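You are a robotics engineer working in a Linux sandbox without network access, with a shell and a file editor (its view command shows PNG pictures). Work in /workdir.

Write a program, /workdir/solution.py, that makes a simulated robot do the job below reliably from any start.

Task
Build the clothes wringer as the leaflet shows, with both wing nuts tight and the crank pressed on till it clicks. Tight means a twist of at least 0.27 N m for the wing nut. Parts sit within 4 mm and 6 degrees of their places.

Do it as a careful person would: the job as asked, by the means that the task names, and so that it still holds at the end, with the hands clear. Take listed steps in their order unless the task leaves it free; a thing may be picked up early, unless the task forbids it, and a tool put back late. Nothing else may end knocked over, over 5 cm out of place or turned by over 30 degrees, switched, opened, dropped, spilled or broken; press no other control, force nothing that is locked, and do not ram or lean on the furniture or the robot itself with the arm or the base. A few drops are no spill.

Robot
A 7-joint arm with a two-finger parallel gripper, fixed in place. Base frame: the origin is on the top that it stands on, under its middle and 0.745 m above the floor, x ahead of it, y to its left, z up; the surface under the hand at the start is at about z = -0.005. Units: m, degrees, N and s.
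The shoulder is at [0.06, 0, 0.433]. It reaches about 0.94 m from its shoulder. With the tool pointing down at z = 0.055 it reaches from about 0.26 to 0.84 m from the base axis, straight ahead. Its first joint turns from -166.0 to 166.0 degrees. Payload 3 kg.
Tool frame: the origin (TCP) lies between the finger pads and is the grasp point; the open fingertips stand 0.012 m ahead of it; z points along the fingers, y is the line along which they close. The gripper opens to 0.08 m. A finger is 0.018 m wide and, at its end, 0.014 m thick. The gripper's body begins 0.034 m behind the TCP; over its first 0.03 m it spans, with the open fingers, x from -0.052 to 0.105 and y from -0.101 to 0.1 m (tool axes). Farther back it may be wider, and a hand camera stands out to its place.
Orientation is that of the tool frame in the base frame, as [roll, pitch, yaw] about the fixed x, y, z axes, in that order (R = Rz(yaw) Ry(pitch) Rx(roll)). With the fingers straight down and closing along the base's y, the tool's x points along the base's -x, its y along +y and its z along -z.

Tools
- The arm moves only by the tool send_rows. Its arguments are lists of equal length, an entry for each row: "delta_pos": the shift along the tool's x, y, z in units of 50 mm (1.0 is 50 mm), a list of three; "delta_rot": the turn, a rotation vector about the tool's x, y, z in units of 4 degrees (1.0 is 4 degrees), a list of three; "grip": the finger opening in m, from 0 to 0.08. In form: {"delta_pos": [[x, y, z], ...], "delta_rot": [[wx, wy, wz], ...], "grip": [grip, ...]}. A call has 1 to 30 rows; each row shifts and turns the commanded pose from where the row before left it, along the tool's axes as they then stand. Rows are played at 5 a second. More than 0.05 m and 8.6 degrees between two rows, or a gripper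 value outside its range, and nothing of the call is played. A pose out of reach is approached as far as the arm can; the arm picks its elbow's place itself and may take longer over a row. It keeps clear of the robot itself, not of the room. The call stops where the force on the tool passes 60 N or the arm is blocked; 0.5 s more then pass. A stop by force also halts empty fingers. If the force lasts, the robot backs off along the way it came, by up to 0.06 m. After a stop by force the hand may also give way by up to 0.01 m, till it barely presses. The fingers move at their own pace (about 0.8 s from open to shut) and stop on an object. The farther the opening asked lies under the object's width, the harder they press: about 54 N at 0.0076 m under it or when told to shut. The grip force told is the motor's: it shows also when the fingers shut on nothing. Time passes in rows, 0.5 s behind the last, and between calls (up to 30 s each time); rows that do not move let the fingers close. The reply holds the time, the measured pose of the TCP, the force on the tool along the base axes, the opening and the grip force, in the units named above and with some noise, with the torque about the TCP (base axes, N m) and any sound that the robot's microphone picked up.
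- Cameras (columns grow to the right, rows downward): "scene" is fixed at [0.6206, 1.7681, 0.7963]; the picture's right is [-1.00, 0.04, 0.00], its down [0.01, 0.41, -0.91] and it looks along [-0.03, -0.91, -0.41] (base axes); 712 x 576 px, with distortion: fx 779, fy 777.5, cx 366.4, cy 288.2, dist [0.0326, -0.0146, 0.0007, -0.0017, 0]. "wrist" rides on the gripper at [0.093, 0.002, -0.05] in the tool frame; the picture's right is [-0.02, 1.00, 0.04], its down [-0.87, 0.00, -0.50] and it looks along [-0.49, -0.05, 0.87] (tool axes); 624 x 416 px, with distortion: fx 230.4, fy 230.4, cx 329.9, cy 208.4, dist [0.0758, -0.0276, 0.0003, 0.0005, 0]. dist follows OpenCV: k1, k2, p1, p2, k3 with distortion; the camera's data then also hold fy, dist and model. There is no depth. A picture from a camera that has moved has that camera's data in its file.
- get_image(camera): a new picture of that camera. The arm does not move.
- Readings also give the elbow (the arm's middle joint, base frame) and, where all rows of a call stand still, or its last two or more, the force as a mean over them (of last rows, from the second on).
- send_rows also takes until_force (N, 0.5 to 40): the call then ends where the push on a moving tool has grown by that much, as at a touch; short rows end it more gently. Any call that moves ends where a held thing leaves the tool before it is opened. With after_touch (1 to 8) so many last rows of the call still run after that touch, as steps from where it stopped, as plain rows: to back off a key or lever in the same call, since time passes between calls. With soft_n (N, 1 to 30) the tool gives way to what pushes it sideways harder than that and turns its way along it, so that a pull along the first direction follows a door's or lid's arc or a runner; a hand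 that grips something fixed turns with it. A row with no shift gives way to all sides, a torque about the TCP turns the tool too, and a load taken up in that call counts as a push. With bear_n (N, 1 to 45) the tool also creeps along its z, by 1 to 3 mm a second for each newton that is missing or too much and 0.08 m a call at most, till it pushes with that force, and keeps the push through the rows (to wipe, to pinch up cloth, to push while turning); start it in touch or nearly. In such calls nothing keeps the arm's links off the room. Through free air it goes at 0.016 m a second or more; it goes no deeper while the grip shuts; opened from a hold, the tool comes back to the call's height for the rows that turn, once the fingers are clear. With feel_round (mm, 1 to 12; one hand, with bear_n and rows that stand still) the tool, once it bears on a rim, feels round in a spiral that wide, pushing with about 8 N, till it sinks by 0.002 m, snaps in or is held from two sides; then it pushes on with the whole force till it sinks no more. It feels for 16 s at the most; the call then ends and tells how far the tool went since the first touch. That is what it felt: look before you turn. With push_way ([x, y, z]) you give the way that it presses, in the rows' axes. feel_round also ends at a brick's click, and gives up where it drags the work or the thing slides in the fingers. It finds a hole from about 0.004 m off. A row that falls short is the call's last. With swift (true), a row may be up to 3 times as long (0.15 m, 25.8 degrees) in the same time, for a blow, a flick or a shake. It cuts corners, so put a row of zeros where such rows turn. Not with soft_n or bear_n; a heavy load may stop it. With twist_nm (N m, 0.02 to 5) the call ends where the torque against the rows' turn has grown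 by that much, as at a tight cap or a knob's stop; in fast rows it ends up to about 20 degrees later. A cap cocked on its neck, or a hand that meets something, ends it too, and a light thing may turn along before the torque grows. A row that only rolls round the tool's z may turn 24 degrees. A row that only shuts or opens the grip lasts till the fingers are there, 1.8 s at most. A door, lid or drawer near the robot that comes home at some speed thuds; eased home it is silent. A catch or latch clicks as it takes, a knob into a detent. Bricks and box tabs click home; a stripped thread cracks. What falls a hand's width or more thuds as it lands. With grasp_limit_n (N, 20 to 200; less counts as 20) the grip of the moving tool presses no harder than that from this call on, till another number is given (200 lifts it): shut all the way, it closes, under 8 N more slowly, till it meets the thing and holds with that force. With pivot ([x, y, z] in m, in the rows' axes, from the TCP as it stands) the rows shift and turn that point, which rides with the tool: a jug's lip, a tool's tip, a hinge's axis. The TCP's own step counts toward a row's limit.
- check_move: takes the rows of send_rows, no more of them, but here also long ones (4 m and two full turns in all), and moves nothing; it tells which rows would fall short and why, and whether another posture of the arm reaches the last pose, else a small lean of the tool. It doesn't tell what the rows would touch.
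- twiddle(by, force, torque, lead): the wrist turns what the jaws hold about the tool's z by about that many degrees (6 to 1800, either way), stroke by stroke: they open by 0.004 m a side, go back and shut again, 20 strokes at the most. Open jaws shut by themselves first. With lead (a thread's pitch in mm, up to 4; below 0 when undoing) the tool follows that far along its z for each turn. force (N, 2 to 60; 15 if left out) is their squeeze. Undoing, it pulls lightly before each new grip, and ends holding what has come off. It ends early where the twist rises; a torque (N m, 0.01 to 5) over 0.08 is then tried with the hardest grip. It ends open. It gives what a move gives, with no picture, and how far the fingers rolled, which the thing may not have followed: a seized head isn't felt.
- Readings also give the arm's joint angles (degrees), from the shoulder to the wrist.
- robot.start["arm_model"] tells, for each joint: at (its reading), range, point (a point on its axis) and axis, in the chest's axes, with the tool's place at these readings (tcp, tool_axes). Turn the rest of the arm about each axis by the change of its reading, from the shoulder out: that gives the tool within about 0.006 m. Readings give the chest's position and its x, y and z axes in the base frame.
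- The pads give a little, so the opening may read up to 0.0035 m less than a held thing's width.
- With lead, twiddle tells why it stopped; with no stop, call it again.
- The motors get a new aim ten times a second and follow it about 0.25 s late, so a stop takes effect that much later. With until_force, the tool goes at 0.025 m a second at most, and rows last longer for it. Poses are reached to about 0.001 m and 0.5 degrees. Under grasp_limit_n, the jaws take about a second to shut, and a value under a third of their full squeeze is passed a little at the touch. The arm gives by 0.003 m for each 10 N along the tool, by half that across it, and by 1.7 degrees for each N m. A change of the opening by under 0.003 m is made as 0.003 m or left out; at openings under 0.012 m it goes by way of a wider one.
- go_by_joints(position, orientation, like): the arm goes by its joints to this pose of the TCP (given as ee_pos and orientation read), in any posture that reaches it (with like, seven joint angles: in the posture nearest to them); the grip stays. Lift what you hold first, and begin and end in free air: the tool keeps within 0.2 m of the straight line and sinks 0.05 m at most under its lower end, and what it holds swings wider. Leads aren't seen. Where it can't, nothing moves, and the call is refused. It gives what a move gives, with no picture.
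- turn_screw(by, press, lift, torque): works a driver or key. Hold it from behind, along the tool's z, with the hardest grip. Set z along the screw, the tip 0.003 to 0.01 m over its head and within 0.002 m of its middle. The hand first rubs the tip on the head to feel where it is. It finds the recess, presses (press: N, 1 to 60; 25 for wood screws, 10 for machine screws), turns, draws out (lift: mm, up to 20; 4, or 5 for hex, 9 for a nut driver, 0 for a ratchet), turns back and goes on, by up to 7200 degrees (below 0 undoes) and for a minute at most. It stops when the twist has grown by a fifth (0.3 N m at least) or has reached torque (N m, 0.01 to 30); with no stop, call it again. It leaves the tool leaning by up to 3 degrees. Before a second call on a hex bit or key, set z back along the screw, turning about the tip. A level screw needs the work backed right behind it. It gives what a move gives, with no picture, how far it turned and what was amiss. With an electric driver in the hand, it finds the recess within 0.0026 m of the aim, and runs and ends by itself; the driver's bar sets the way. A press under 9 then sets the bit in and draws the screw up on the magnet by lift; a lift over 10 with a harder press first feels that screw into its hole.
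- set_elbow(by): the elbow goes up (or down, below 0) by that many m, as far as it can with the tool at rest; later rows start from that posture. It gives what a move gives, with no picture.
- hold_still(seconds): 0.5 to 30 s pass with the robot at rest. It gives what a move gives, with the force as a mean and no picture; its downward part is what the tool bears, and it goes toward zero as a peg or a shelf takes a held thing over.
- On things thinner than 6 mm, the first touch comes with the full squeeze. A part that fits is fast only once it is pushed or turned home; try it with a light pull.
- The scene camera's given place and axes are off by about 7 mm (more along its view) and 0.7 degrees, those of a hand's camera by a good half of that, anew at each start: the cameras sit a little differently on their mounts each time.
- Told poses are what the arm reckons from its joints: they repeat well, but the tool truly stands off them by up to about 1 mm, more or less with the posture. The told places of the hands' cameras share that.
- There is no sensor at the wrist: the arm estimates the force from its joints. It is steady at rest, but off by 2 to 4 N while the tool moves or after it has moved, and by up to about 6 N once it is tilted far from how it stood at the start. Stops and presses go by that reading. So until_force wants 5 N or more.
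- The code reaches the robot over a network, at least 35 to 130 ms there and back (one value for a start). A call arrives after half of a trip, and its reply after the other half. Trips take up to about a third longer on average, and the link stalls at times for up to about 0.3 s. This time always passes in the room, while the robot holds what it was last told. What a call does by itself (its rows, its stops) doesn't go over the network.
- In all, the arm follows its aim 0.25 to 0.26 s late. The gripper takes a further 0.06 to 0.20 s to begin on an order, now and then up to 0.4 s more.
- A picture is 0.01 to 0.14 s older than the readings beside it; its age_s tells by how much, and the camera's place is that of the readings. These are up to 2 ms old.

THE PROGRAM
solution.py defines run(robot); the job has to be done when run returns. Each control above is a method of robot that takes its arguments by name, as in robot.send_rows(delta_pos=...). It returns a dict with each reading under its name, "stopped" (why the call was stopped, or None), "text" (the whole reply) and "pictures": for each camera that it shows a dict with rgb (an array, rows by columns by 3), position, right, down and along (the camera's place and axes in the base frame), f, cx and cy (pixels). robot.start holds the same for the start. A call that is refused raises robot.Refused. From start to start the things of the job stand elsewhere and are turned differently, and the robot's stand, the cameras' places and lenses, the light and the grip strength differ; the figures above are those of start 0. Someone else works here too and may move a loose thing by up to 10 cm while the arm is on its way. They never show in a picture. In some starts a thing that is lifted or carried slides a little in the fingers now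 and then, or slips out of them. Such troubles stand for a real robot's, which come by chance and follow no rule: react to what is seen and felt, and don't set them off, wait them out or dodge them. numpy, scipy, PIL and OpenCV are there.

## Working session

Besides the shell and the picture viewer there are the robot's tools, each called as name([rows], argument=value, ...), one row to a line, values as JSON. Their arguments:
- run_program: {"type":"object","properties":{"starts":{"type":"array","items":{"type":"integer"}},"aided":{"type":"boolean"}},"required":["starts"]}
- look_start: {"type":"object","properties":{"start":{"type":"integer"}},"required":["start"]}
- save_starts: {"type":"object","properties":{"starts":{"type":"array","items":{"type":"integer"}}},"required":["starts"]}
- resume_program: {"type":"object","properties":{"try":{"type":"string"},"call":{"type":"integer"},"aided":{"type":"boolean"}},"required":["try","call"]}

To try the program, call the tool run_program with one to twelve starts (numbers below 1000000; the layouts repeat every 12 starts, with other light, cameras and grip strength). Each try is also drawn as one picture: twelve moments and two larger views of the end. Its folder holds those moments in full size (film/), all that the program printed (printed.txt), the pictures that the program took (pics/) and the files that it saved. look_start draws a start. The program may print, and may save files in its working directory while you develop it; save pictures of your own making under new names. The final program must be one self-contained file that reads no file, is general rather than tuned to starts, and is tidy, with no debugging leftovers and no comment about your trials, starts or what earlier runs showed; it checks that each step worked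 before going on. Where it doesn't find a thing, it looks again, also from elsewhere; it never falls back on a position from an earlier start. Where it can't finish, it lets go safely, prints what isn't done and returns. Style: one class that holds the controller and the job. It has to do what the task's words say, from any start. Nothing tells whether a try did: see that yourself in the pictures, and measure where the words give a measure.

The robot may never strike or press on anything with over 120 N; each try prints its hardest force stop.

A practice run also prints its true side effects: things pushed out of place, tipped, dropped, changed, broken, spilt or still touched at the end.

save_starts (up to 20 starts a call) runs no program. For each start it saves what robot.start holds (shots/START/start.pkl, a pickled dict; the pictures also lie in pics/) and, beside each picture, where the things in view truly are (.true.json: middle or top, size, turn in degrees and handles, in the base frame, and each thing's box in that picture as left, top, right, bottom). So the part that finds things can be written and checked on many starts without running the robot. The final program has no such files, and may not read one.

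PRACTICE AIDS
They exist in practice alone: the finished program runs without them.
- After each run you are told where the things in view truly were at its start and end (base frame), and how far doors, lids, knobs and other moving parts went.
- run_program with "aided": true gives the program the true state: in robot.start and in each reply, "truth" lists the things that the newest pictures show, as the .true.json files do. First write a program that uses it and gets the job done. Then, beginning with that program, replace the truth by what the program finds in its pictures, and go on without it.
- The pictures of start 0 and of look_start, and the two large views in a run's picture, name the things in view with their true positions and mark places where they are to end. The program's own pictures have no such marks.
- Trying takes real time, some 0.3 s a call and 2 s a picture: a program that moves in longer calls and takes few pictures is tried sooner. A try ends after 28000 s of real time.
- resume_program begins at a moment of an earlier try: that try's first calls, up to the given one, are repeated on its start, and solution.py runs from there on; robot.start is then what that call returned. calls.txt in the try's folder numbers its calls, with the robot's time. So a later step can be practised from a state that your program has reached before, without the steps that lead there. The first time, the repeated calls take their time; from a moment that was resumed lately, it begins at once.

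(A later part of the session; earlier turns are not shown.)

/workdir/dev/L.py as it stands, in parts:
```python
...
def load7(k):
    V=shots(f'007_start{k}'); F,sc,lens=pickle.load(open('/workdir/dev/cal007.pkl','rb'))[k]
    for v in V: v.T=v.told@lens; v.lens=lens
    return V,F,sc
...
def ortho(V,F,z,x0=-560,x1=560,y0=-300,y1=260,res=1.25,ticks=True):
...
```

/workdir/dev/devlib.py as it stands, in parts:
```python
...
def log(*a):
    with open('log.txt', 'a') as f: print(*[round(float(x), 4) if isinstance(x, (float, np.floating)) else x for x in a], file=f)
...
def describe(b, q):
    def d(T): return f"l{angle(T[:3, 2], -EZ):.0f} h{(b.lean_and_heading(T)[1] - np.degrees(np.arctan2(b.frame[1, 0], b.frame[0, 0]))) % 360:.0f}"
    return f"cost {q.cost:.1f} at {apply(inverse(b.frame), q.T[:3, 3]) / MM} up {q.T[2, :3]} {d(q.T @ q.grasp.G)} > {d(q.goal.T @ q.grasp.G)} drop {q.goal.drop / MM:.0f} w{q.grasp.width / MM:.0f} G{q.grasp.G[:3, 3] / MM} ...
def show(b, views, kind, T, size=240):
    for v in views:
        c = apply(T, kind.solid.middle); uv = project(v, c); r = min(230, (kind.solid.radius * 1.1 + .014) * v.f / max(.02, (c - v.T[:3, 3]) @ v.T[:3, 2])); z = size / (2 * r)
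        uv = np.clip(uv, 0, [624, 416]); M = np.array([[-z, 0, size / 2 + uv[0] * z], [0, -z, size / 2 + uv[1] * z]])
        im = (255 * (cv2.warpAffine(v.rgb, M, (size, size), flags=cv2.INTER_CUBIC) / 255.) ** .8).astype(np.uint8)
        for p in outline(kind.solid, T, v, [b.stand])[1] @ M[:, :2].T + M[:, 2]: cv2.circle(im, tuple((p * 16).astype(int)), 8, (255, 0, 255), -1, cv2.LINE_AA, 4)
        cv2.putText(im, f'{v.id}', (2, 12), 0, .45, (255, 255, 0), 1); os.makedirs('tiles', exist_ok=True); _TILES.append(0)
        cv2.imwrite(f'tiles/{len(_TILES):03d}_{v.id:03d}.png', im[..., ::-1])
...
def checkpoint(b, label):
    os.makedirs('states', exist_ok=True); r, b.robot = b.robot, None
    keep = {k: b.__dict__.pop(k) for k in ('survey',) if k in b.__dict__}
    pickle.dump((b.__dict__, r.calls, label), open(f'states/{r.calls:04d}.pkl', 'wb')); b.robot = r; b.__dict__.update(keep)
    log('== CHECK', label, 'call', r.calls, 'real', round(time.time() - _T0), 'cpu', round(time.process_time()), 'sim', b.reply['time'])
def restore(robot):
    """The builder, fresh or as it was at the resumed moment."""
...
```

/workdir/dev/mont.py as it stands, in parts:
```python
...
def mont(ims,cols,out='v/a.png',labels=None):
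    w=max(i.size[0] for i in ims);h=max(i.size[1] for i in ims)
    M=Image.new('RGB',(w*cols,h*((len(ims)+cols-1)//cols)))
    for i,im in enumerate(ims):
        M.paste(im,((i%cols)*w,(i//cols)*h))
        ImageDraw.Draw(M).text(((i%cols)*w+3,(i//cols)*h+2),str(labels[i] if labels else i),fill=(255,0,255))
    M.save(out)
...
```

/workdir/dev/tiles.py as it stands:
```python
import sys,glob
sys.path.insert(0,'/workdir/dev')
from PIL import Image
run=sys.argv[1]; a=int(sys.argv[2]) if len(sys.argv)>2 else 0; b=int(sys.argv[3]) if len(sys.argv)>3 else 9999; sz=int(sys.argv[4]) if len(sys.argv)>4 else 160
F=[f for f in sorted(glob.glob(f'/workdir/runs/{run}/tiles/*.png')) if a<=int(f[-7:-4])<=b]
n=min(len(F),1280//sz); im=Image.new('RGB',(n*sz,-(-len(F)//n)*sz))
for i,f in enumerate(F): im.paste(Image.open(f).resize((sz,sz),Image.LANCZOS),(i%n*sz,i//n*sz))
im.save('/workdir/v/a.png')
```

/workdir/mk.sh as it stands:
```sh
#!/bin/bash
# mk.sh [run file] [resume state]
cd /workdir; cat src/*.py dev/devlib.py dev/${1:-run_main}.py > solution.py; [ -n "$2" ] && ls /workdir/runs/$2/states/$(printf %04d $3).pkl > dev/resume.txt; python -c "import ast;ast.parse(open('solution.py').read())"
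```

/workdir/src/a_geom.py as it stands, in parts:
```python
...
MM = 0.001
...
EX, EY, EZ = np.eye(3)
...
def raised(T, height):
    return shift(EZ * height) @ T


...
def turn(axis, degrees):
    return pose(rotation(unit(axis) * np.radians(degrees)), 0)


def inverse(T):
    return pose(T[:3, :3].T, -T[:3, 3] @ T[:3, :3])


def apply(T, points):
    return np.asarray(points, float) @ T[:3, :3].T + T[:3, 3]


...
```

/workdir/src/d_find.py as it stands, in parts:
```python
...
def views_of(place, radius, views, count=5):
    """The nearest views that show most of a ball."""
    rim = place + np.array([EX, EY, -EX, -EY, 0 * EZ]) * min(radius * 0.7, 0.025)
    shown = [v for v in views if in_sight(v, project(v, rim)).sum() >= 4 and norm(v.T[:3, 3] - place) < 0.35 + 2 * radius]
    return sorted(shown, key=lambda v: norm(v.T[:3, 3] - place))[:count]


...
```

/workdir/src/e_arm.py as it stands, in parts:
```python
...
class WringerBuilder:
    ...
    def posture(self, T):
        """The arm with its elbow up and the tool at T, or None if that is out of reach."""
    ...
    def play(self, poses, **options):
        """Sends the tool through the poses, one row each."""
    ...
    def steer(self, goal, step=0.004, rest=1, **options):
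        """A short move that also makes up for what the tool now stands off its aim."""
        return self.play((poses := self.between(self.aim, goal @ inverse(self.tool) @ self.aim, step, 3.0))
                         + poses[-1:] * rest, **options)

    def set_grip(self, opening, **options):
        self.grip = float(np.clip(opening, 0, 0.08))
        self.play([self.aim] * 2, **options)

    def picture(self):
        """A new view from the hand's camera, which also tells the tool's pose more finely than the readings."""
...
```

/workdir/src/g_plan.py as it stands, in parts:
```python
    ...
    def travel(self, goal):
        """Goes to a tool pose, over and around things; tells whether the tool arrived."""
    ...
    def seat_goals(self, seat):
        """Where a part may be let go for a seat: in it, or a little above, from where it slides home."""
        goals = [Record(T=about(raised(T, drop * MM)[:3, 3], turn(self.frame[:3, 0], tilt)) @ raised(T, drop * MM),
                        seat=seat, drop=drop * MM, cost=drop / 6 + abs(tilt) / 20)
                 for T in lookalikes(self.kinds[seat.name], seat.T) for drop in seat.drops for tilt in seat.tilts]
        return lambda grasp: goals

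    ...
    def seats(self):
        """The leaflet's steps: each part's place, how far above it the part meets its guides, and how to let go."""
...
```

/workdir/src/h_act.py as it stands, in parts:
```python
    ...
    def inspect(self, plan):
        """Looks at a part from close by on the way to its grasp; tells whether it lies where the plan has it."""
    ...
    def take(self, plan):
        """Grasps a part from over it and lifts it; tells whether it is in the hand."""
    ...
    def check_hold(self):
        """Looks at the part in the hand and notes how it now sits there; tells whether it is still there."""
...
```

View /workdir/v/a.png

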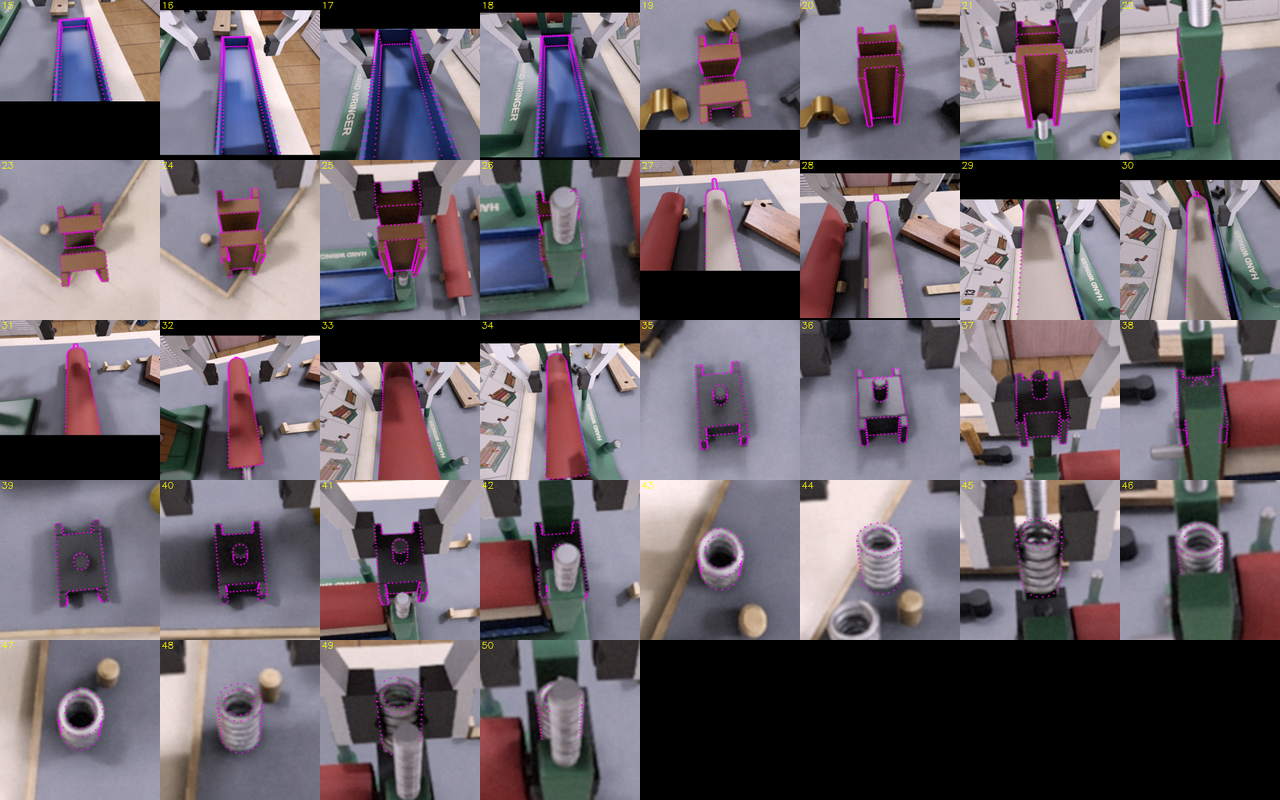

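```bash
cd /workdir && awk '/CHECK 0/,/CHECK 1/' runs/008_start9/log.txt | grep play | sed 's/\.0,/,/g' | cut -c1-230; grep "until_force': 7" runs/008_start9/log.txt | sed 's/q \[[^]]*\]//' | cut -c1-220
```

```text
  play 30  at [  25.6 -195.7  109.3] err [-0.3  0.  -0.9] 0.12 [0, 1.1, 2.0] open 0.0669 q [19, 53, 26, 93, -31, 42, -88.0] 
  play 3  at [  25.8 -195.4   75.1] err [-0.6 -0.1 -0.5] 0.1 [-0.2, 0.8, 1.6] open 0.0669 q [20, 57, 24, 91, -32, 40, -87.0] 
  play 3  at [ -34.6 -192.8   51.8] err [-0.7 -0.9 -0.8] 0.2 [-0.3, 1.1, 0.9] open 0.0669 q [22, 60, 17, 87, -38, 35, -85.0] 
  play 2  at [ -35.1 -195.3   40.5] err [-0.4 -1.2 -0. ] 0.26 [0.7, 1.5, 1.4] open 0.0669 q [23, 62, 17, 84, -38, 38, -86.0] 
  play 8 {'until_force': 9} at [ -34.4 -196.1   19.1] err [-0.4 -0.5 -0.1] 0.38 [1, 0.7, 1.0] open 0.0669 q [24, 65, 16, 82, -38, 37, -86.0] 
  play 2 {'until_force': 9} at [ -35.  -195.6   16.1] err [-0.2 -0.5 -0.1] 0.11 [0.6, 0.5, 0.4] open 0.0669 q [24, 65, 16, 81, -38, 37, -85.0] 
  play 2 {'grasp_limit_n': 30} at [ -34.9 -195.4   16. ] err [-0.3 -0.6 -0.2] 0.11 [0.6, 0.2, 0.8] open 0.0541 q [24, 65, 16, 81, -38, 37, -85.0] 
  play 6  at [ -35.3 -195.    41. ] err [-0.3 -1.2 -0.2] 0.11 [-0.5, 1.8, 0.4] open 0.0541 q [23, 62, 17, 84, -38, 38, -85.0] 
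  play 30  at [-19.8 -25.3 229.7] err [ 0.2 -1.   0. ] 0.29 [0.3, 1.6, -0.1] open 0.0541 q [23, 16, 7, 128, 5, 39, 34.0] 
  play 12  at [-16.3   0.8  45.5] err [-0.8 -0.5 -0.1] 0.18 [0.1, 1.2, -0.4] open 0.0541 q [24, 40, 6, 126, 11, 18, 50.0] 
  play 3  at [-17.    0.   38.6] err [-0.4 -0.4 -0.4] 0.21 [0, 0.9, -0.1] open 0.0541 q [24, 41, 6, 125, 11, 18, 50.0] 
  play 2  at [-17.2   0.2  35.4] err [-0.1 -0.8  0. ] 0.3 [0.2, 1.2, -0.4] open 0.0541 q [23, 42, 6, 125, 12, 17, 49.0] 
  play 6 {'until_force': 7} at [-16.6  -0.4  29.1] err [ 0.  -0.3  2.3] 0.27 [0.5, 1.1, 0.7] open 0.0541 q [24, 43, 6, 124, 12, 17, 50.0] stopped in row 6: the force on the tool changed by as much as was asked; the commanded pose 
  play 2  at [-16.6  -0.4  29.1] err [0. 0. 0.] 0.0 [0.3, 0.9, 0.5] open 0.06 q [24, 43, 6, 124, 12, 17, 50.0] 
  play 7  at [-16.6  -0.2  59.4] err [-0.1 -0.2  0.3] 0.0 [1.1, 0.5, 0.0] open 0.06 q [24, 38, 6, 127, 12, 20, 50.0] 
  play 6 {'until_force': 7} at [-16.6  -0.4  29.1] err [ 0.  -0.3  2.3] 0.27 [0.5, 1.1, 0.7] open 0.0541  stopped in row 6: the force on the tool changed by as much as was asked; the commanded pose now lies on the row's 
  play 30 {'until_force': 7} at [105.4  10.8 121.6] err [ 0.2  0.7 -0.9] 0.18 [0.2, 1.1, 0.0] open 0.0237  
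  play 5 {'until_force': 7} at [105.1  11.2 112.1] err [ 0.2  0.2 -0.5] 0.26 [2.9, -0.6, 0.6] open 0.0237  
  play 30 {'until_force': 7} at [-104.8  -13.1  123.5] err [-0.4  0.2  1. ] 0.24 [0.2, 2.0, -0.1] open 0.0239  
  play 3 {'until_force': 7} at [-105.   -13.   119.6] err [-0.2  0.   1.1] 0.25 [0.2, 1.9, 0.2] open 0.0239  
  play 21 {'until_force': 7} at [15.7 -2.1 63.1] err [-0.6  0.6  2.3] 0.2 [0.3, 0.7, -1.3] open 0.0384  stopped in row 21: the force on the tool changed by as much as was asked; the commanded pose now lies on the row's l
  play 8 {'until_force': 7} at [  0.5  -0.9 101.2] err [0.4 0.3 1.3] 0.3 [1.2, 2.3, -0.1] open 0.0384  
  play 11 {'until_force': 7} at [105.1  10.8 139.2] err [ 0.4 -0.1  1.2] 0.1 [0.8, 0.4, 1.1] open 0.0237  
  play 14 {'until_force': 7} at [-105.6  -14.4  129.1] err [ 1.3  0.5 -0.2] 0.22 [0.2, 1.6, -0.4] open 0.0237  
  play 7 {'until_force': 7} at [105.   -1.2 146.4] err [1.1 0.4 1.1] 0.28 [0.2, 0.4, 0.5] open 0.0143  
  play 8 {'until_force': 7} at [-105.4   -1.9  137.8] err [0.9 1.1 2.9] 0.47 [0.0, 1.1, 5.4] open 0.0145  
```

run_program(starts=[5,4,10], aided=true)

```text
start 5: the program ran to its end; ended at 362 s after 184 calls; force stops 0; side effects: none; picture: runs/009_start5/film.png
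truly, at the start (base frame, m): drip pan middle [0.746, 0.127, 0.016], turned -56.0 degrees; drive roller middle [0.788, -0.121, 0.028], turned -52.0 degrees; top roller middle [0.734, -0.067, 0.028], turned 128.0 degrees; top bar middle [0.805, -0.209, 0.027], turned 47.0 degrees; feed shelf middle [0.618, 0.288, 0.017], turned 144.0 degrees; bearing fork middle [0.496, 0.283, 0.035], turned 16.0 degrees; pressure block middle [0.405, 0.2, 0.018], turned 76.0 degrees; coil spring middle [0.305, 0.45, 0.007], turned 22.0 degrees; cloth guide middle [0.498, 0.374, 0.017], turned 35.0 degrees; steel washer middle [0.418, 0.404, 0.015], turned 113.0 degrees; bearing fork middle [0.417, 0.319, 0.035], turned -66.0 degrees; pressure block middle [0.576, 0.386, 0.018], turned 170.0 degrees; coil spring middle [0.333, 0.408, 0.007], turned -94.0 degrees; cloth guide middle [0.332, 0.23, 0.017], turned 146.0 degrees; steel washer middle [0.474, 0.453, 0.015], turned -47.0 degrees; wringer crank middle [0.595, 0.225, 0.015], turned 151.0 degrees
truly, at the end (base frame, m): drip pan middle [0.572, 0.049, 0.027], turned 128.0 degrees; drive roller middle [0.566, 0.056, 0.064], turned 38.0 degrees; top roller middle [0.57, 0.05, 0.101], turned 38.0 degrees; top bar middle [0.805, -0.209, 0.027], turned 47.0 degrees; feed shelf middle [0.618, 0.288, 0.017], turned 144.0 degrees; bearing fork middle [0.509, 0.129, 0.077], turned -52.0 degrees; pressure block middle [0.634, -0.031, 0.119], turned 128.0 degrees; coil spring middle [0.508, 0.128, 0.132], turned 3.0 degrees; cloth guide middle [0.498, 0.374, 0.017], turned 35.0 degrees; steel washer middle [0.418, 0.404, 0.015], turned 113.0 degrees; bearing fork middle [0.634, -0.031, 0.077], turned -52.0 degrees; pressure block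 middle [0.508, 0.129, 0.119], turned 128.0 degrees; coil spring middle [0.333, 0.408, 0.007], turned -94.0 degrees; steel washer middle [0.474, 0.453, 0.015], turned -47.0 degrees; wringer crank middle [0.595, 0.225, 0.015], turned 151.0 degrees; wing nut middle [0.636, 0.376, 0.004], turned 10.0 degrees

start 4: the program ran to its end; ended at 90 s after 42 calls; force stops 0; side effects: none; picture: runs/009_start4/film.png
truly, at the start (base frame, m): drip pan middle [0.624, 0.358, 0.011], turned -34.0 degrees; drive roller middle [0.744, 0.156, 0.024], turned -35.0 degrees; top roller middle [0.673, 0.193, 0.024], turned -35.0 degrees; top bar middle [0.866, 0.081, 0.017], turned 63.0 degrees; feed shelf middle [0.424, 0.504, 0.013], turned 148.0 degrees; bearing fork middle [0.19, 0.342, 0.032], turned -45.0 degrees; pressure block middle [0.314, 0.453, 0.013], turned 85.0 degrees; coil spring middle [0.126, 0.531, 0.001], turned 87.0 degrees; cloth guide middle [0.328, 0.509, 0.012], turned 125.0 degrees; steel washer middle [0.203, 0.573, 0.01], turned 146.0 degrees; bearing fork middle [0.201, 0.417, 0.032], turned 38.0 degrees; pressure block middle [0.374, 0.608, 0.013], turned -74.0 degrees; coil spring middle [0.174, 0.527, 0.011], turned -114.0 degrees; cloth guide middle [0.241, 0.392, 0.012], turned 71.0 degrees; steel washer middle [0.249, 0.642, 0.01], turned 143.0 degrees; wringer crank middle [0.388, 0.459, 0.034], turned 145.0 degrees
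truly, at the end (base frame, m): drip pan middle [0.63, 0.357, 0.011], turned -34.0 degrees; drive roller middle [0.744, 0.156, 0.024], turned -35.0 degrees; top roller middle [0.673, 0.193, 0.024], turned -35.0 degrees; top bar middle [0.866, 0.081, 0.017], turned 63.0 degrees; feed shelf middle [0.424, 0.504, 0.013], turned 148.0 degrees; bearing fork middle [0.19, 0.342, 0.032], turned -45.0 degrees; pressure block middle [0.314, 0.453, 0.013], turned 85.0 degrees; coil spring middle [0.126, 0.531, 0.001], turned 87.0 degrees; cloth guide middle [0.328, 0.509, 0.012], turned 125.0 degrees; steel washer middle [0.203, 0.573, 0.01], turned 146.0 degrees; bearing fork middle [0.201, 0.417, 0.032], turned 38.0 degrees; pressure block middle [0.374, 0.608, 0.013], turned -74.0 degrees; coil spring middle [0.174, 0.527, 0.011], turned -114.0 degrees; cloth guide middle [0.241, 0.392, 0.012], turned 71.0 degrees; steel washer middle [0.249, 0.642, 0.01], turned 143.0 degrees; wringer crank middle [0.388, 0.459, 0.034], turned 145.0 degrees

start 10: the program ran to its end; ended at 211 s after 98 calls; force stops 0; side effects: wr lower is still touched; picture: runs/009_start10/film.png
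truly, at the start (base frame, m): drip pan middle [0.685, 0.152, 0.014], turned -45.0 degrees; drive roller middle [0.748, -0.071, 0.026], turned -47.0 degrees; top roller middle [0.69, -0.021, 0.026], turned -47.0 degrees; top bar middle [0.834, -0.202, 0.019], turned 167.0 degrees; feed shelf middle [0.54, 0.324, 0.015], turned -47.0 degrees; bearing fork middle [0.465, 0.44, 0.033], turned 76.0 degrees; pressure block middle [0.37, 0.404, 0.015], turned -70.0 degrees; coil spring middle [0.148, 0.377, 0.004], turned 17.0 degrees; cloth guide middle [0.423, 0.387, 0.014], turned 53.0 degrees; steel washer middle [0.324, 0.424, 0.012], turned -56.0 degrees; bearing fork middle [0.211, 0.285, 0.033], turned -50.0 degrees; pressure block middle [0.317, 0.301, 0.015], turned -151.0 degrees; coil spring middle [0.243, 0.468, 0.004], turned -148.0 degrees; cloth guide middle [0.402, 0.321, 0.014], turned 97.0 degrees; steel washer middle [0.38, 0.473, 0.012], turned 153.0 degrees; wringer crank middle [0.487, 0.253, 0.012], turned 60.0 degrees
truly, at the end (base frame, m): drip pan middle [0.513, 0.084, 0.025], turned -46.0 degrees; drive roller middle [0.51, 0.086, 0.062], turned 43.0 degrees; top roller middle [0.689, -0.022, 0.026], turned -47.0 degrees; top bar middle [0.834, -0.203, 0.019], turned 167.0 degrees; feed shelf middle [0.54, 0.324, 0.015], turned -47.0 degrees; bearing fork middle [0.445, 0.155, 0.075], turned 134.0 degrees; pressure block middle [0.37, 0.404, 0.015], turned -70.0 degrees; coil spring middle [0.148, 0.377, 0.004], turned 17.0 degrees; cloth guide middle [0.423, 0.387, 0.014], turned 53.0 degrees; steel washer middle [0.324, 0.424, 0.012], turned -56.0 degrees; bearing fork middle [0.585, 0.007, 0.075], turned -46.0 degrees; pressure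 block middle [0.316, 0.301, 0.015], turned -151.0 degrees; coil spring middle [0.243, 0.468, 0.004], turned -148.0 degrees; cloth guide middle [0.402, 0.321, 0.014], turned 97.0 degrees; steel washer middle [0.38, 0.473, 0.012], turned 153.0 degrees; wringer crank middle [0.487, 0.253, 0.012], turned 60.0 degrees
```

```bash
cd /workdir; cat > dev/lg.sh <<'EOF'
#!/bin/bash
# lg.sh run n : last n lines, compact
tail -${2:-12} /workdir/runs/$1/log.txt | sed "s/\.0,/,/g; s/\.0\]/]/g; s/: the force on the tool changed by as much as was asked.*/ FORCE/; s/  */ /g; s/\[ /[/g; s/'//g; s/, /,/g" | cut -c1-${3:-200}
EOF
chmod +x dev/lg.sh; dev/lg.sh 009_start4 14; echo; dev/lg.sh 009_start10 12; echo; grep -v '^  \|^travel' runs/009_start5/log.txt | tail -8 | cut -c1-200; grep -h "stopped in row" runs/008_start9/log.txt | head -1 | sed 's/.*stopped/stopped/'
```

```text
 play 3 at [-157.2 -168.7 75.8] err [0.3 0.2 -0.2] 0.14 [-1.2,-0.7,1.1] open 0.068 q [40,60,-17,81,22,42,48] 
 shot 17 call 34 real 110 cpu 39 sim 79.1
travel [-97.1 -166.8 53. ] [np.float64(0.1),np.float64(0.1),np.float64(0.054)]
 play 6 at [-96.7 -166.6 52.7] err [-0.5 0. -0.3] 0.14 [0.1,-1.1,0.9] open 0.068 q [39,60,-11,85,26,43,46] 
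 shot 18 call 36 real 112 cpu 39 sim 80.9
inspect pan merit 0.81 (0.66,0.85,0.24) moved [-0.4 0.1 -0.1] 0.2 TRUE[-1.2 0.2 -0.1] tilt 0
 play 2 at [-97.9 -166.4 40.2] err [0.4 -0.7 -0.7] 0.31 [-3.5,-2.1,0.8] open 0.068 q [38,61,-11,83,26,42,46] 
 play 8 {until_force: 9} at [-96.4 -166.2 19.9] err [-0.1 -0.8 -0.5] 0.13 [-1.4,-1.6,3.1] open 0.068 q [38,64,-10,82,26,41,47] 
 play 2 {until_force: 9} at [-96.9 -166.9 16.8] err [0.3 -0.6 -0.5] 0.24 [-1.8,-1,2.3] open 0.068 q [38,65,-10,81,26,41,46] 
 play 2 {grasp_limit_n: 30} at [-96.2 -167.2 16.7] err [-0.1 0. -0.6] 0.34 [-2.2,0.1,1.4] open 0.0556 q [38,65,-10,81,26,41,46] 
took pan width 55.9 55.6 [-0.5 -0.7 -0.1] 29.9
 play 6 at [-96.1 -166.9 41.8] err [-0.4 -0.2 -0.5] 0.28 [-1.5,-1,0.8] open 0.0556 q [39,61,-11,84,25,42,47] 
travel [-25. -0. 46.3] [np.float64(0.21),np.float64(0.21),np.float64(0.047)]
 play 22 at [-96.5 -166.8 143.4] err [154.1 95.6 97.3] 1.39 [-0.3,-0.9,3.5] open 0.0329 q [41,48,-14,90,24,48,48] stopped in row 5: the held thing left the tool; the commanded pose is now the measured

moment: [-0.01,0,-0.06]
opening: 0.0371
grip_force: 55.4
joint angles: [-11.4,41,27,127.1,-69,49.7,-64.2]
elbow: [0.3248,-0.015,0.6231]
joints allow a turn about the tools z of: [190,-140]
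the tool went since the first touch: [0.0003,-0.0039,0]
chest position: [0.0003,0.0002,0.433]
chest axes: [[1,0,-0.0001],[0,1,0],[0.0001,0,1]]
stopped in row 4: it sank and bears again,or is held from two sides; the commanded pose is now the measured one
 play 3 {until_force: 7} at [12.1 0.6 64.1] err [-0. 0.1 4.8] 0.0 [0.4,1.7,-4.9] open 0.0371 q [-11,41,27,127,-69,50,-64] stopped in row 2 FORCE
left 4.8038 TRUE[0.1 -1.4 3.7] tilt 90

SEATED spring TRUE[ 0.2 -0.9 -1.6] tilt 0
== CHECK 8 call 169 real 430 cpu 65 sim 339.3
plan spring cost 0.8 at [430.1 -35.   -9.9] up [-0. -0.  1.] l16 h274 > l16 h270 drop 0 w15 G[ 1.1  0.  17.6] r0.0
inspect spring merit 0.52 (0.4, 0.68, 0.2) moved [-0.1  0.  -0. ] 0.0 TRUE[ 0.5 -0.3 -0.3] tilt 0
plan spring cost 0.8 at [430.2 -35.   -9.9] up [-0. -0.  1.] l16 h274 > l16 h270 drop 0 w15 G[ 1.1  0.  17.6] r0.0
inspect spring merit 0.6 (0.48, 0.7, 0.23) moved [ 2.6  2.1 -1.1] 8.1 TRUE[ 0.6 -2.2 -1.5] tilt 0
plan spring cost 1.4 at [430.2 -38.3 -11. ] up [ 0.1 -0.   1. ] l8 h274 > l16 h270 drop 0 w15 G[ 1.1  0.  17.6] r0.0
inspect spring merit 0.57 (0.44, 0.73, 0.19) moved [-2.6 -1.9  1.1] 8.1 TRUE[ 0.6 -0.4 -0.3] tilt 0
stopped in row 6: the force on the tool changed by as much as was asked; the commanded pose now lies on the row's line, as far along as the tool got
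```

```bash
cd /workdir && awk '/CHECK 3/,0' runs/009_start10/log.txt | grep -v "shot\|^[a-z_ ]*: \|^joints" > /tmp/x; mkdir -p runs/x; cp /tmp/x runs/x/log.txt; dev/lg.sh x 16 170; echo; awk '/CHECK 8/,0' runs/009_start5/log.txt | head -8 > runs/x/log.txt; dev/lg.sh x; python dev/tiles.py 009_start10 27 99 240
```

```text
 play 10 {until_force: 9} at [-269.6 -71.4 28.2] err [0.1 0.6 1.6] 0.29 [-0.6,0.7,0.7] open 0.0503 q [-14,70,16,66,-32,60,-29] 
 play 2 {until_force: 9} at [-270. -71.5 24.7] err [0.2 0.5 1.1] 0.3 [-0.7,0.7,0.7] open 0.0503 q [-14,71,16,66,-32,60,-29] 
 play 2 {grasp_limit_n: 200} at [-269.9 -71.5 24.8] err [0.2 0.6 1.2] 0.26 [-1.1,0.9,0.7] open 0.0371 q [-14,71,16,66,-32,60,-29] 
took drive roller width 37.9 37.1 [0.2 0. -0.4] 54.8
 play 6 at [-271. -71.4 49.9] err [0.8 -0.3 1.3] 0.11 [0.4,0.3,-7.4] open 0.0371 q [-16,68,18,68,-34,62,-29] 
travel [14.7 -0.9 121.2] [np.float64(0.21),np.float64(0.21),np.float64(0.125)]
 play 28 at [14.5 -1.3 121.3] err [0.5 0.1 0.1] 0.26 [-0.3,-0.2,-4.4] open 0.0371 q [-19,33,34,131,-59,50,-72] 
hold drive roller [-0.2 -0. 1. ] [-0. -4.7 0.3] 0.16 0.24 TRUE[0.5 -1.8 3.3] tilt 86 TRUE[0.5 -1.8 3.1] tilt 86
 play 3 at [15.2 -0.8 115.2] err [0.3 0.4 1.3] 0.05 [-0.1,1.3,-5] open 0.0371 q [-15,33,32,132,-65,51,-67] 
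 play 3 at [15.3 -0.2 110.1] err [-0.2 0.3 1.4] 0.3 [0,1.6,-4.8] open 0.0371 q [-15,34,32,131,-65,50,-66] 
 play 21 {until_force: 7} at [15.2 -1.3 64.2] err [0.1 0.8 7.4] 0.41 [1.3,1.8,-4.6] open 0.0371 q [-12,41,28,128,-70,49,-62] stopped in row 19 FORCE
left 4.9182 TRUE[-0.4 -1.4 3.8] tilt 90
 play 4 {bear_n: 8,feel_round: 3} at [12. 0.7 64. ] err [0.7 -3.7 -0.2] 1.47 [-0.1,1.7,-4.6] open 0.0371 q [-11,41,27,127,-69,50,-64] stopped in row 4: it sank and bears 
stopped in row 4: it sank and bears again,or is held from two sides; the commanded pose is now the measured one
 play 3 {until_force: 7} at [12.1 0.6 64.1] err [-0. 0.1 4.8] 0.0 [0.4,1.7,-4.9] open 0.0371 q [-11,41,27,127,-69,50,-64] stopped in row 2 FORCE
left 4.8038 TRUE[0.1 -1.4 3.7] tilt 90

== CHECK 8 call 169 real 430 cpu 65 sim 339.3
plan spring cost 0.8 at [430.1 -35. -9.9] up [-0. -0. 1.] l16 h274 > l16 h270 drop 0 w15 G[1.1 0. 17.6] r0.0
travel [434.7 -96. 65.5] [np.float64(0.21),np.float64(0.21),np.float64(0.072)]
 play 19 at [434.9 -96.7 65.4] err [0.4 0.6 -0. ] 0.04 [-1,-1.7,1.7] open 0.0265 q [46,41,7,121,-15,19,23] 
 shot 47 call 171 real 435 cpu 66 sim 345.0
travel [430.2 -36.2 42.5] [np.float64(0.072),np.float64(0.049),np.float64(0.049)]
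 play 6 at [430.2 -37.1 42.7] err [0.7 0.6 0.2] 0.44 [0,-0.8,1.4] open 0.0265 q [41,43,13,121,-11,33,19] 
 shot 48 call 173 real 437 cpu 66 sim 346.9
```

View /workdir/v/a.png

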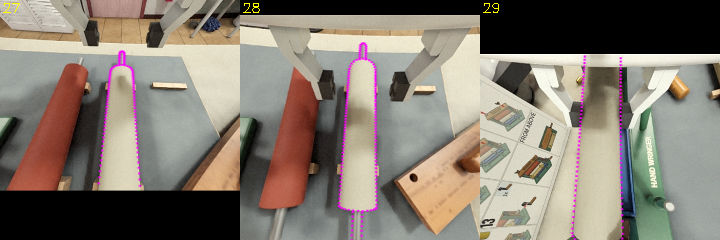

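```bash
cd /workdir && awk '/CHECK 8/,0' runs/009_start5/log.txt | sed -n 10,14p > runs/x/log.txt; dev/lg.sh x; python dev/tiles.py 009_start5 43 48 200; awk '/CHECK 0/,0' runs/009_start4/log.txt | sed -n 9,15p > runs/x/log.txt; dev/lg.sh x
```

```text
 play 2 at [430.4 -36.3 30.9] err [0.6 0.7 0.3] 0.19 [-1.5,-1.2,2.2] open 0.0265 q [42,44,12,120,-11,33,20] 
 play 8 {until_force: 9} at [429.8 -35.4 13.6] err [0.3 -0.1 3.2] 0.41 [-1.1,-1.3,1.3] open 0.0265 q [42,47,11,119,-12,32,20] stopped in row 8 FORCE
 play 6 at [430.5 -36.5 42.5] err [-0. 0.4 -0.1] 0.09 [-1,-2.4,0.2] open 0.0265 q [41,43,12,121,-11,33,19] 
plan spring cost 0.8 at [430.2 -35. -9.9] up [-0. -0. 1.] l16 h274 > l16 h270 drop 0 w15 G[1.1 0. 17.6] r0.0
travel [434.8 -95.9 65.4] [np.float64(0.049),np.float64(0.072),np.float64(0.072)]
inspect pan merit 0.78 (0.63,0.85,0.25) moved [1.2 -1.5 2.5] 1.6 TRUE[-1.5 0.1 -0.1] tilt 0
plan pan cost 2.0 at [-71.6 -166.1 -0.7] up [0. 0. 1.] l8 h181 > l8 h180 drop 0 w56 G[25.6 0. 17.5] r0.0
travel [-157.1 -168.4 76. ] [np.float64(0.052),np.float64(0.077),np.float64(0.077)]
 play 3 at [-157.2 -168.7 75.8] err [0.3 0.2 -0.2] 0.14 [-1.2,-0.7,1.1] open 0.068 q [40,60,-17,81,22,42,48] 
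 shot 17 call 34 real 110 cpu 39 sim 79.1
travel [-97.1 -166.8 53. ] [np.float64(0.1),np.float64(0.1),np.float64(0.054)]
 play 6 at [-96.7 -166.6 52.7] err [-0.5 0. -0.3] 0.14 [0.1,-1.1,0.9] open 0.068 q [39,60,-11,85,26,43,46] 
```

View /workdir/v/a.png

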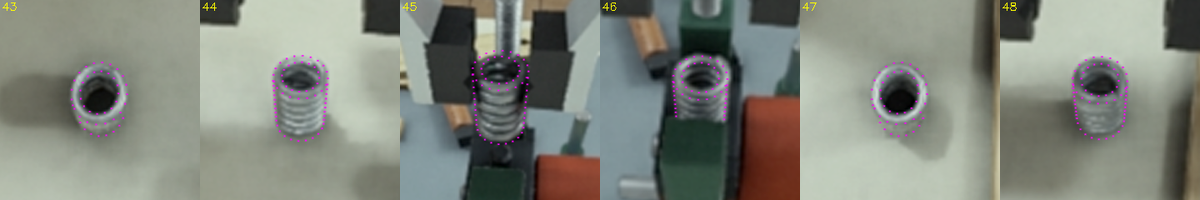

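```bash
cd /workdir && cat > dev/t.py <<'EOF'
from L import *
ims=[]
for k in (5,4,10,7):
    V,F,sc=load7(k)
    for (x,y) in ((406,91.4),(406,-215.4),(-406,-215.4),(-406,91.4)):
        c=apply(F,np.array([x,y,0])*sc*MM); W=views_of(c,.02,V,2)
        if not W: continue
        im=np.array(ortho(W[:1],F,-.5,x*sc-30,x*sc+30,y*sc-30,y*sc+30,.25,False)); im[120,::3]=im[::3,120]=(255,0,0); ims.append(Image.fromarray(im))
    print(k,sc)
mont(ims,4)
EOF
cat dev/mont.py; python dev/t.py
```

```text
import sys,pickle
from PIL import Image, ImageDraw
def mont(ims,cols,out='v/a.png',labels=None):
    w=max(i.size[0] for i in ims);h=max(i.size[1] for i in ims)
    M=Image.new('RGB',(w*cols,h*((len(ims)+cols-1)//cols)))
    for i,im in enumerate(ims):
        M.paste(im,((i%cols)*w,(i//cols)*h))
        ImageDraw.Draw(M).text(((i%cols)*w+3,(i//cols)*h+2),str(labels[i] if labels else i),fill=(255,0,255))
    M.save(out)
if __name__=='__main__':
    S=pickle.load(open(f'runs/{sys.argv[1]}/shots.pkl','rb'))
    idx=list(eval(sys.argv[2]))
    mont([Image.fromarray(S[i]['pic']['rgb']).rotate(180 if S[i]['cam']=='wrist' else 0) for i in idx],int(sys.argv[3]),labels=idx)
5 0.9863040176731647
4 1.0442030765786317
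10 0.9904884447564589
7 0.9685112430038811
```

View /workdir/v/a.png

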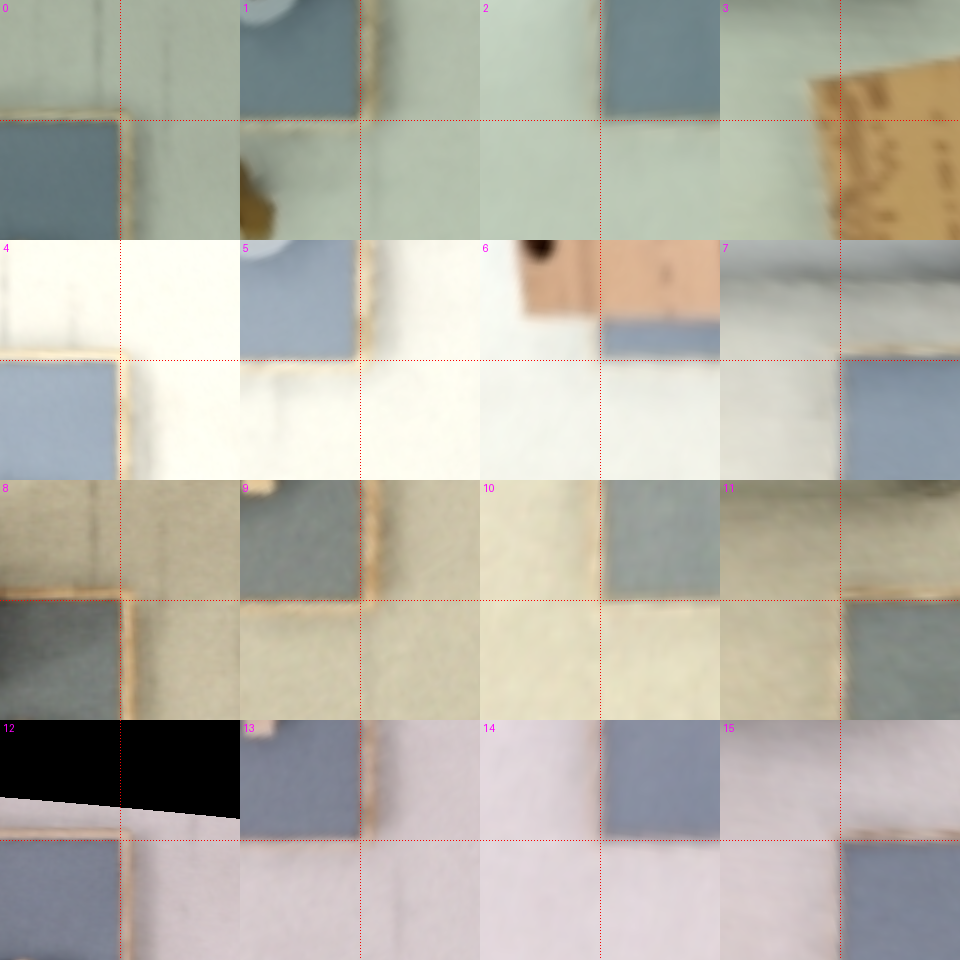

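```bash
cd /workdir && sed -i 's/BOARD_TOP, BOARD_X, BOARD_Y = .*/BOARD_TOP, BOARD_X, BOARD_Y = -0.5, (-409.0, 409.0), (-218.2, 94.2)/' src/b_shapes.py && ./mk.sh run_main 009_start5 169
```

```text
(no output)
```

resume_program(try="009_start5", call=169, aided=true)

```text
start 5: the program ran to its end; ended at 455 s after 68 calls; force stops 0; side effects: none; picture: runs/010_start5/film.png
truly, at the start (base frame, m): drip pan middle [0.746, 0.127, 0.016], turned -56.0 degrees; drive roller middle [0.788, -0.121, 0.028], turned -52.0 degrees; top roller middle [0.734, -0.067, 0.028], turned 128.0 degrees; top bar middle [0.805, -0.209, 0.027], turned 47.0 degrees; feed shelf middle [0.618, 0.288, 0.017], turned 144.0 degrees; bearing fork middle [0.496, 0.283, 0.035], turned 16.0 degrees; pressure block middle [0.405, 0.2, 0.018], turned 76.0 degrees; coil spring middle [0.305, 0.45, 0.007], turned 22.0 degrees; cloth guide middle [0.498, 0.374, 0.017], turned 35.0 degrees; steel washer middle [0.418, 0.404, 0.015], turned 113.0 degrees; bearing fork middle [0.417, 0.319, 0.035], turned -66.0 degrees; pressure block middle [0.576, 0.386, 0.018], turned 170.0 degrees; coil spring middle [0.333, 0.408, 0.007], turned -94.0 degrees; cloth guide middle [0.332, 0.23, 0.017], turned 146.0 degrees; steel washer middle [0.474, 0.453, 0.015], turned -47.0 degrees; wringer crank middle [0.595, 0.225, 0.015], turned 151.0 degrees
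truly, at the end (base frame, m): drip pan middle [0.572, 0.049, 0.027], turned 128.0 degrees; drive roller middle [0.566, 0.056, 0.064], turned 38.0 degrees; top roller middle [0.57, 0.05, 0.101], turned 38.0 degrees; top bar middle [0.572, 0.048, 0.157], turned 128.0 degrees; feed shelf middle [0.618, 0.288, 0.017], turned 144.0 degrees; bearing fork middle [0.509, 0.129, 0.077], turned -52.0 degrees; pressure block middle [0.634, -0.031, 0.119], turned 128.0 degrees; coil spring middle [0.508, 0.128, 0.132], turned 3.0 degrees; cloth guide middle [0.498, 0.374, 0.017], turned 35.0 degrees; steel washer middle [0.618, -0.043, 0.156], turned 16.0 degrees; bearing fork middle [0.634, -0.031, 0.077], turned -52.0 degrees; pressure block middle [0.508, 0.129, 0.119], turned 128.0 degrees; coil spring middle [0.635, -0.031, 0.132], turned -143.0 degrees; cloth guide middle [0.332, 0.23, 0.017], turned 146.0 degrees; steel washer middle [0.525, 0.142, 0.156], turned -79.0 degrees; wringer crank middle [0.595, 0.225, 0.015], turned 151.0 degrees
```

```bash
cd /workdir; grep -v '^  \|^travel' runs/010_start5/log.txt | cut -c1-190 | tail -23; tail -2 runs/010_start5/calls.txt; python dev/tiles.py 010_start5 5 99 200
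```

```text
SEATED spring TRUE[ 0.6  0.5 -1.6] tilt 0
== CHECK 9 call 186 real 328 cpu 3 sim 369.9
plan bar cost 1.0 at [-347.5  -24.5    7.6] up [ 0. -0.  1.] l1 h279 > l0 h360 drop 0 w16 G[ 0.   0.  27.2] r0
inspect bar merit 0.8 (0.57, 0.93, 0.01) moved [ 0.1  0.1 -0.2] 0.6 TRUE[-0.3 -0.8  0.8] tilt 0
took bar width 16.0 16.3 [-0.6 -0.5  0. ] 50.4
hold bar [ 0.  -0.1 -0.1] [-0.4 -0.  -0.1] 0.51 0.53 TRUE[ 1.  -0.5  1. ] tilt 0 TRUE[ 0.9 -0.6  1. ] tilt 0
left 0.2257 TRUE[ 1.  -0.2  0.8] tilt 0
SEATED bar TRUE[ 1.1 -0.1  0.6] tilt 0
== CHECK 10 call 203 real 355 cpu 3 sim 397.6
plan washer cost 1.5 at [ 377.9 -174.     7.2] up [-0.  0.  1.] l8 h272 > l8 h240 drop 7 w21 G[1.1 0.  9.4] r0.0
inspect washer merit 0.58 (0.71, 0.21, 0.23) moved [-0.3 -0.2  0. ] 0.0 TRUE[ 0.1 -0.3  0.2] tilt 0
took washer width 20.9 19.3 [-0.3  0.9  0.2] 49.6
hold washer [0. 0. 0.] [0.  0.5 0. ] 0.44 0.44 TRUE[ 0.  -0.5  1.1] tilt 1 TRUE[ 0.  -0.5  1.1] tilt 1
left -0.4919 TRUE[-0.3 -0.   0.8] tilt 1
SEATED washer TRUE[-0.3  0.4  0.3] tilt 0
== CHECK 11 call 220 real 387 cpu 6 sim 426.0
plan washer cost 1.7 at [374.4 -99.2   7.2] up [0. 0. 1.] l8 h275 > l8 h180 drop 7 w21 G[1.1 0.  9.4] r0.0
inspect washer merit 0.59 (0.7, 0.22, 0.19) moved [-0.1  0.   0. ] 0.0 TRUE[ 0.6 -0.2  0.2] tilt 0
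took washer width 20.9 17.9 [ 0. -0.  0.] 50.4
hold washer [ 0.  -0.   0.1] [-0.  -0.3 -0. ] 0.54 0.55 TRUE[-0.5 -0.3  0.9] tilt 0 TRUE[-0.4 -0.3  0.8] tilt 0
left -0.7184 TRUE[-0.4 -0.1  0.5] tilt 0
SEATED washer TRUE[-0.5  0.4  0.2] tilt 0
== CHECK 12 call 237 real 419 cpu 8 sim 454.4
236 454.4 s send_rows
237 454.5 s get_image
```

View /workdir/v/a.png

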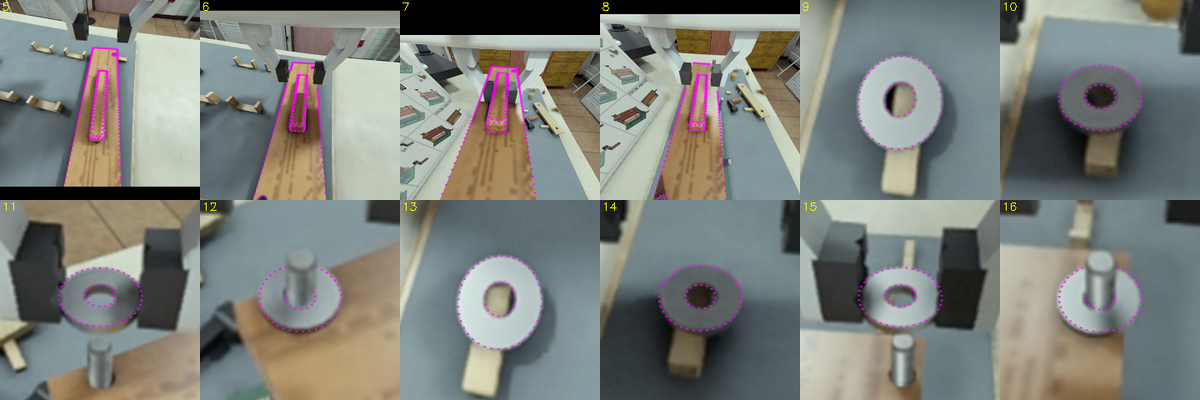

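```bash
cd /workdir && cat > dev/run_x.py <<'EOF'
def get(b, seat):
    for i in range(3):
        plans = [plan for part in b.parts if part.kind.name == seat.name and not part.seat and part.T is not None and (plan := b.plan(part, b.seat_goals(seat)))]
        plan = min(plans, key=lambda plan: plan.cost); log("plan", seat.name, describe(b, plan))
        if b.inspect(plan) and b.take(plan): return plan
def run(robot):
    b, label = restore(robot)
    try:
        seat = b.seats()[12]
        plan = get(b, seat); part = plan.part
        T = raised(plan.goal.T, .012) @ inverse(b.hold)
        a = b.posture(T); end = plan.goal.T @ turn(EZ, a.roll + 150); log('roll', a.roll, b.posture(end @ inverse(b.hold)).roll)
        b.travel(raised(end, .014) @ inverse(b.hold)); b.check_hold(); G = inverse(b.hold)
        for up in (7, 3): b.steer(raised(end, up * MM) @ G)
        checkpoint(b, 'over stud')
        b.steer(raised(end, -.015) @ G, step=.001, until_force=6)
        log('nut z', (b.tool @ b.hold - end)[2, 3] / MM)
        show(b, [b.picture()], part.kind, b.tool @ b.hold)
        for k in range(14):
            c = (b.aim @ b.hold)[:3, 3]
            b.play([b.aim @ turn(EZ, 15 * i) for i in range(1, 13)], bear_n=5, twist_nm=0.35); stop = b.reply['stopped']
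            log('stroke', k, 'nut z', (b.tool @ b.hold - end)[2, 3] / MM, b.reply['moment'])
            b.aim = raised(b.aim, b.tool[2, 3] - b.aim[2, 3])
            b.set_grip(.048)
            if k < 2 or stop: show(b, [b.picture()], part.kind, b.tool @ b.hold)
            if stop: break
            b.play([b.aim @ turn(EZ, -20 * i) for i in range(1, 10)]); b.set_grip(0)
        b.steer(raised(b.tool, .04)); show(b, [b.picture()], part.kind, raised(end, -.0135))
    except Exception:
        log(traceback.format_exc()); print(traceback.format_exc()[-600:])
EOF
./mk.sh run_x 010_start5 237
```

```text
(no output)
```

resume_program(try="010_start5", call=237, aided=true)

```text
start 5: the program ran to its end; ended at 560 s after 54 calls; force stops 0; side effects: the hand isn't clear of wr nut1; picture: runs/011_start5/film.png
truly, at the start (base frame, m): drip pan middle [0.746, 0.127, 0.016], turned -56.0 degrees; drive roller middle [0.788, -0.121, 0.028], turned -52.0 degrees; top roller middle [0.734, -0.067, 0.028], turned 128.0 degrees; top bar middle [0.805, -0.209, 0.027], turned 47.0 degrees; feed shelf middle [0.618, 0.288, 0.017], turned 144.0 degrees; bearing fork middle [0.496, 0.283, 0.035], turned 16.0 degrees; pressure block middle [0.405, 0.2, 0.018], turned 76.0 degrees; coil spring middle [0.305, 0.45, 0.007], turned 22.0 degrees; cloth guide middle [0.498, 0.374, 0.017], turned 35.0 degrees; steel washer middle [0.418, 0.404, 0.015], turned 113.0 degrees; bearing fork middle [0.417, 0.319, 0.035], turned -66.0 degrees; pressure block middle [0.576, 0.386, 0.018], turned 170.0 degrees; coil spring middle [0.333, 0.408, 0.007], turned -94.0 degrees; cloth guide middle [0.332, 0.23, 0.017], turned 146.0 degrees; steel washer middle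 [0.474, 0.453, 0.015], turned -47.0 degrees; wringer crank middle [0.595, 0.225, 0.015], turned 151.0 degrees
truly, at the end (base frame, m): drip pan middle [0.572, 0.049, 0.027], turned 128.0 degrees; drive roller middle [0.567, 0.056, 0.064], turned 38.0 degrees; top roller middle [0.57, 0.05, 0.101], turned 38.0 degrees; top bar middle [0.571, 0.048, 0.157], turned 129.0 degrees; feed shelf middle [0.618, 0.288, 0.017], turned 144.0 degrees; bearing fork middle [0.509, 0.129, 0.077], turned -52.0 degrees; pressure block middle [0.634, -0.031, 0.119], turned 128.0 degrees; coil spring middle [0.509, 0.129, 0.132], turned 3.0 degrees; cloth guide middle [0.498, 0.374, 0.017], turned 35.0 degrees; steel washer middle [0.618, -0.044, 0.156], turned 16.0 degrees; bearing fork middle [0.635, -0.031, 0.077], turned -52.0 degrees; pressure block middle [0.509, 0.129, 0.119], turned 128.0 degrees; coil spring middle [0.635, -0.03, 0.132], turned -143.0 degrees; cloth guide middle [0.332, 0.23, 0.017], turned 146.0 degrees; steel washer middle [0.525, 0.141, 0.156], turned -77.0 degrees; wringer crank middle [0.595, 0.225, 0.015], turned 151.0 degrees
```

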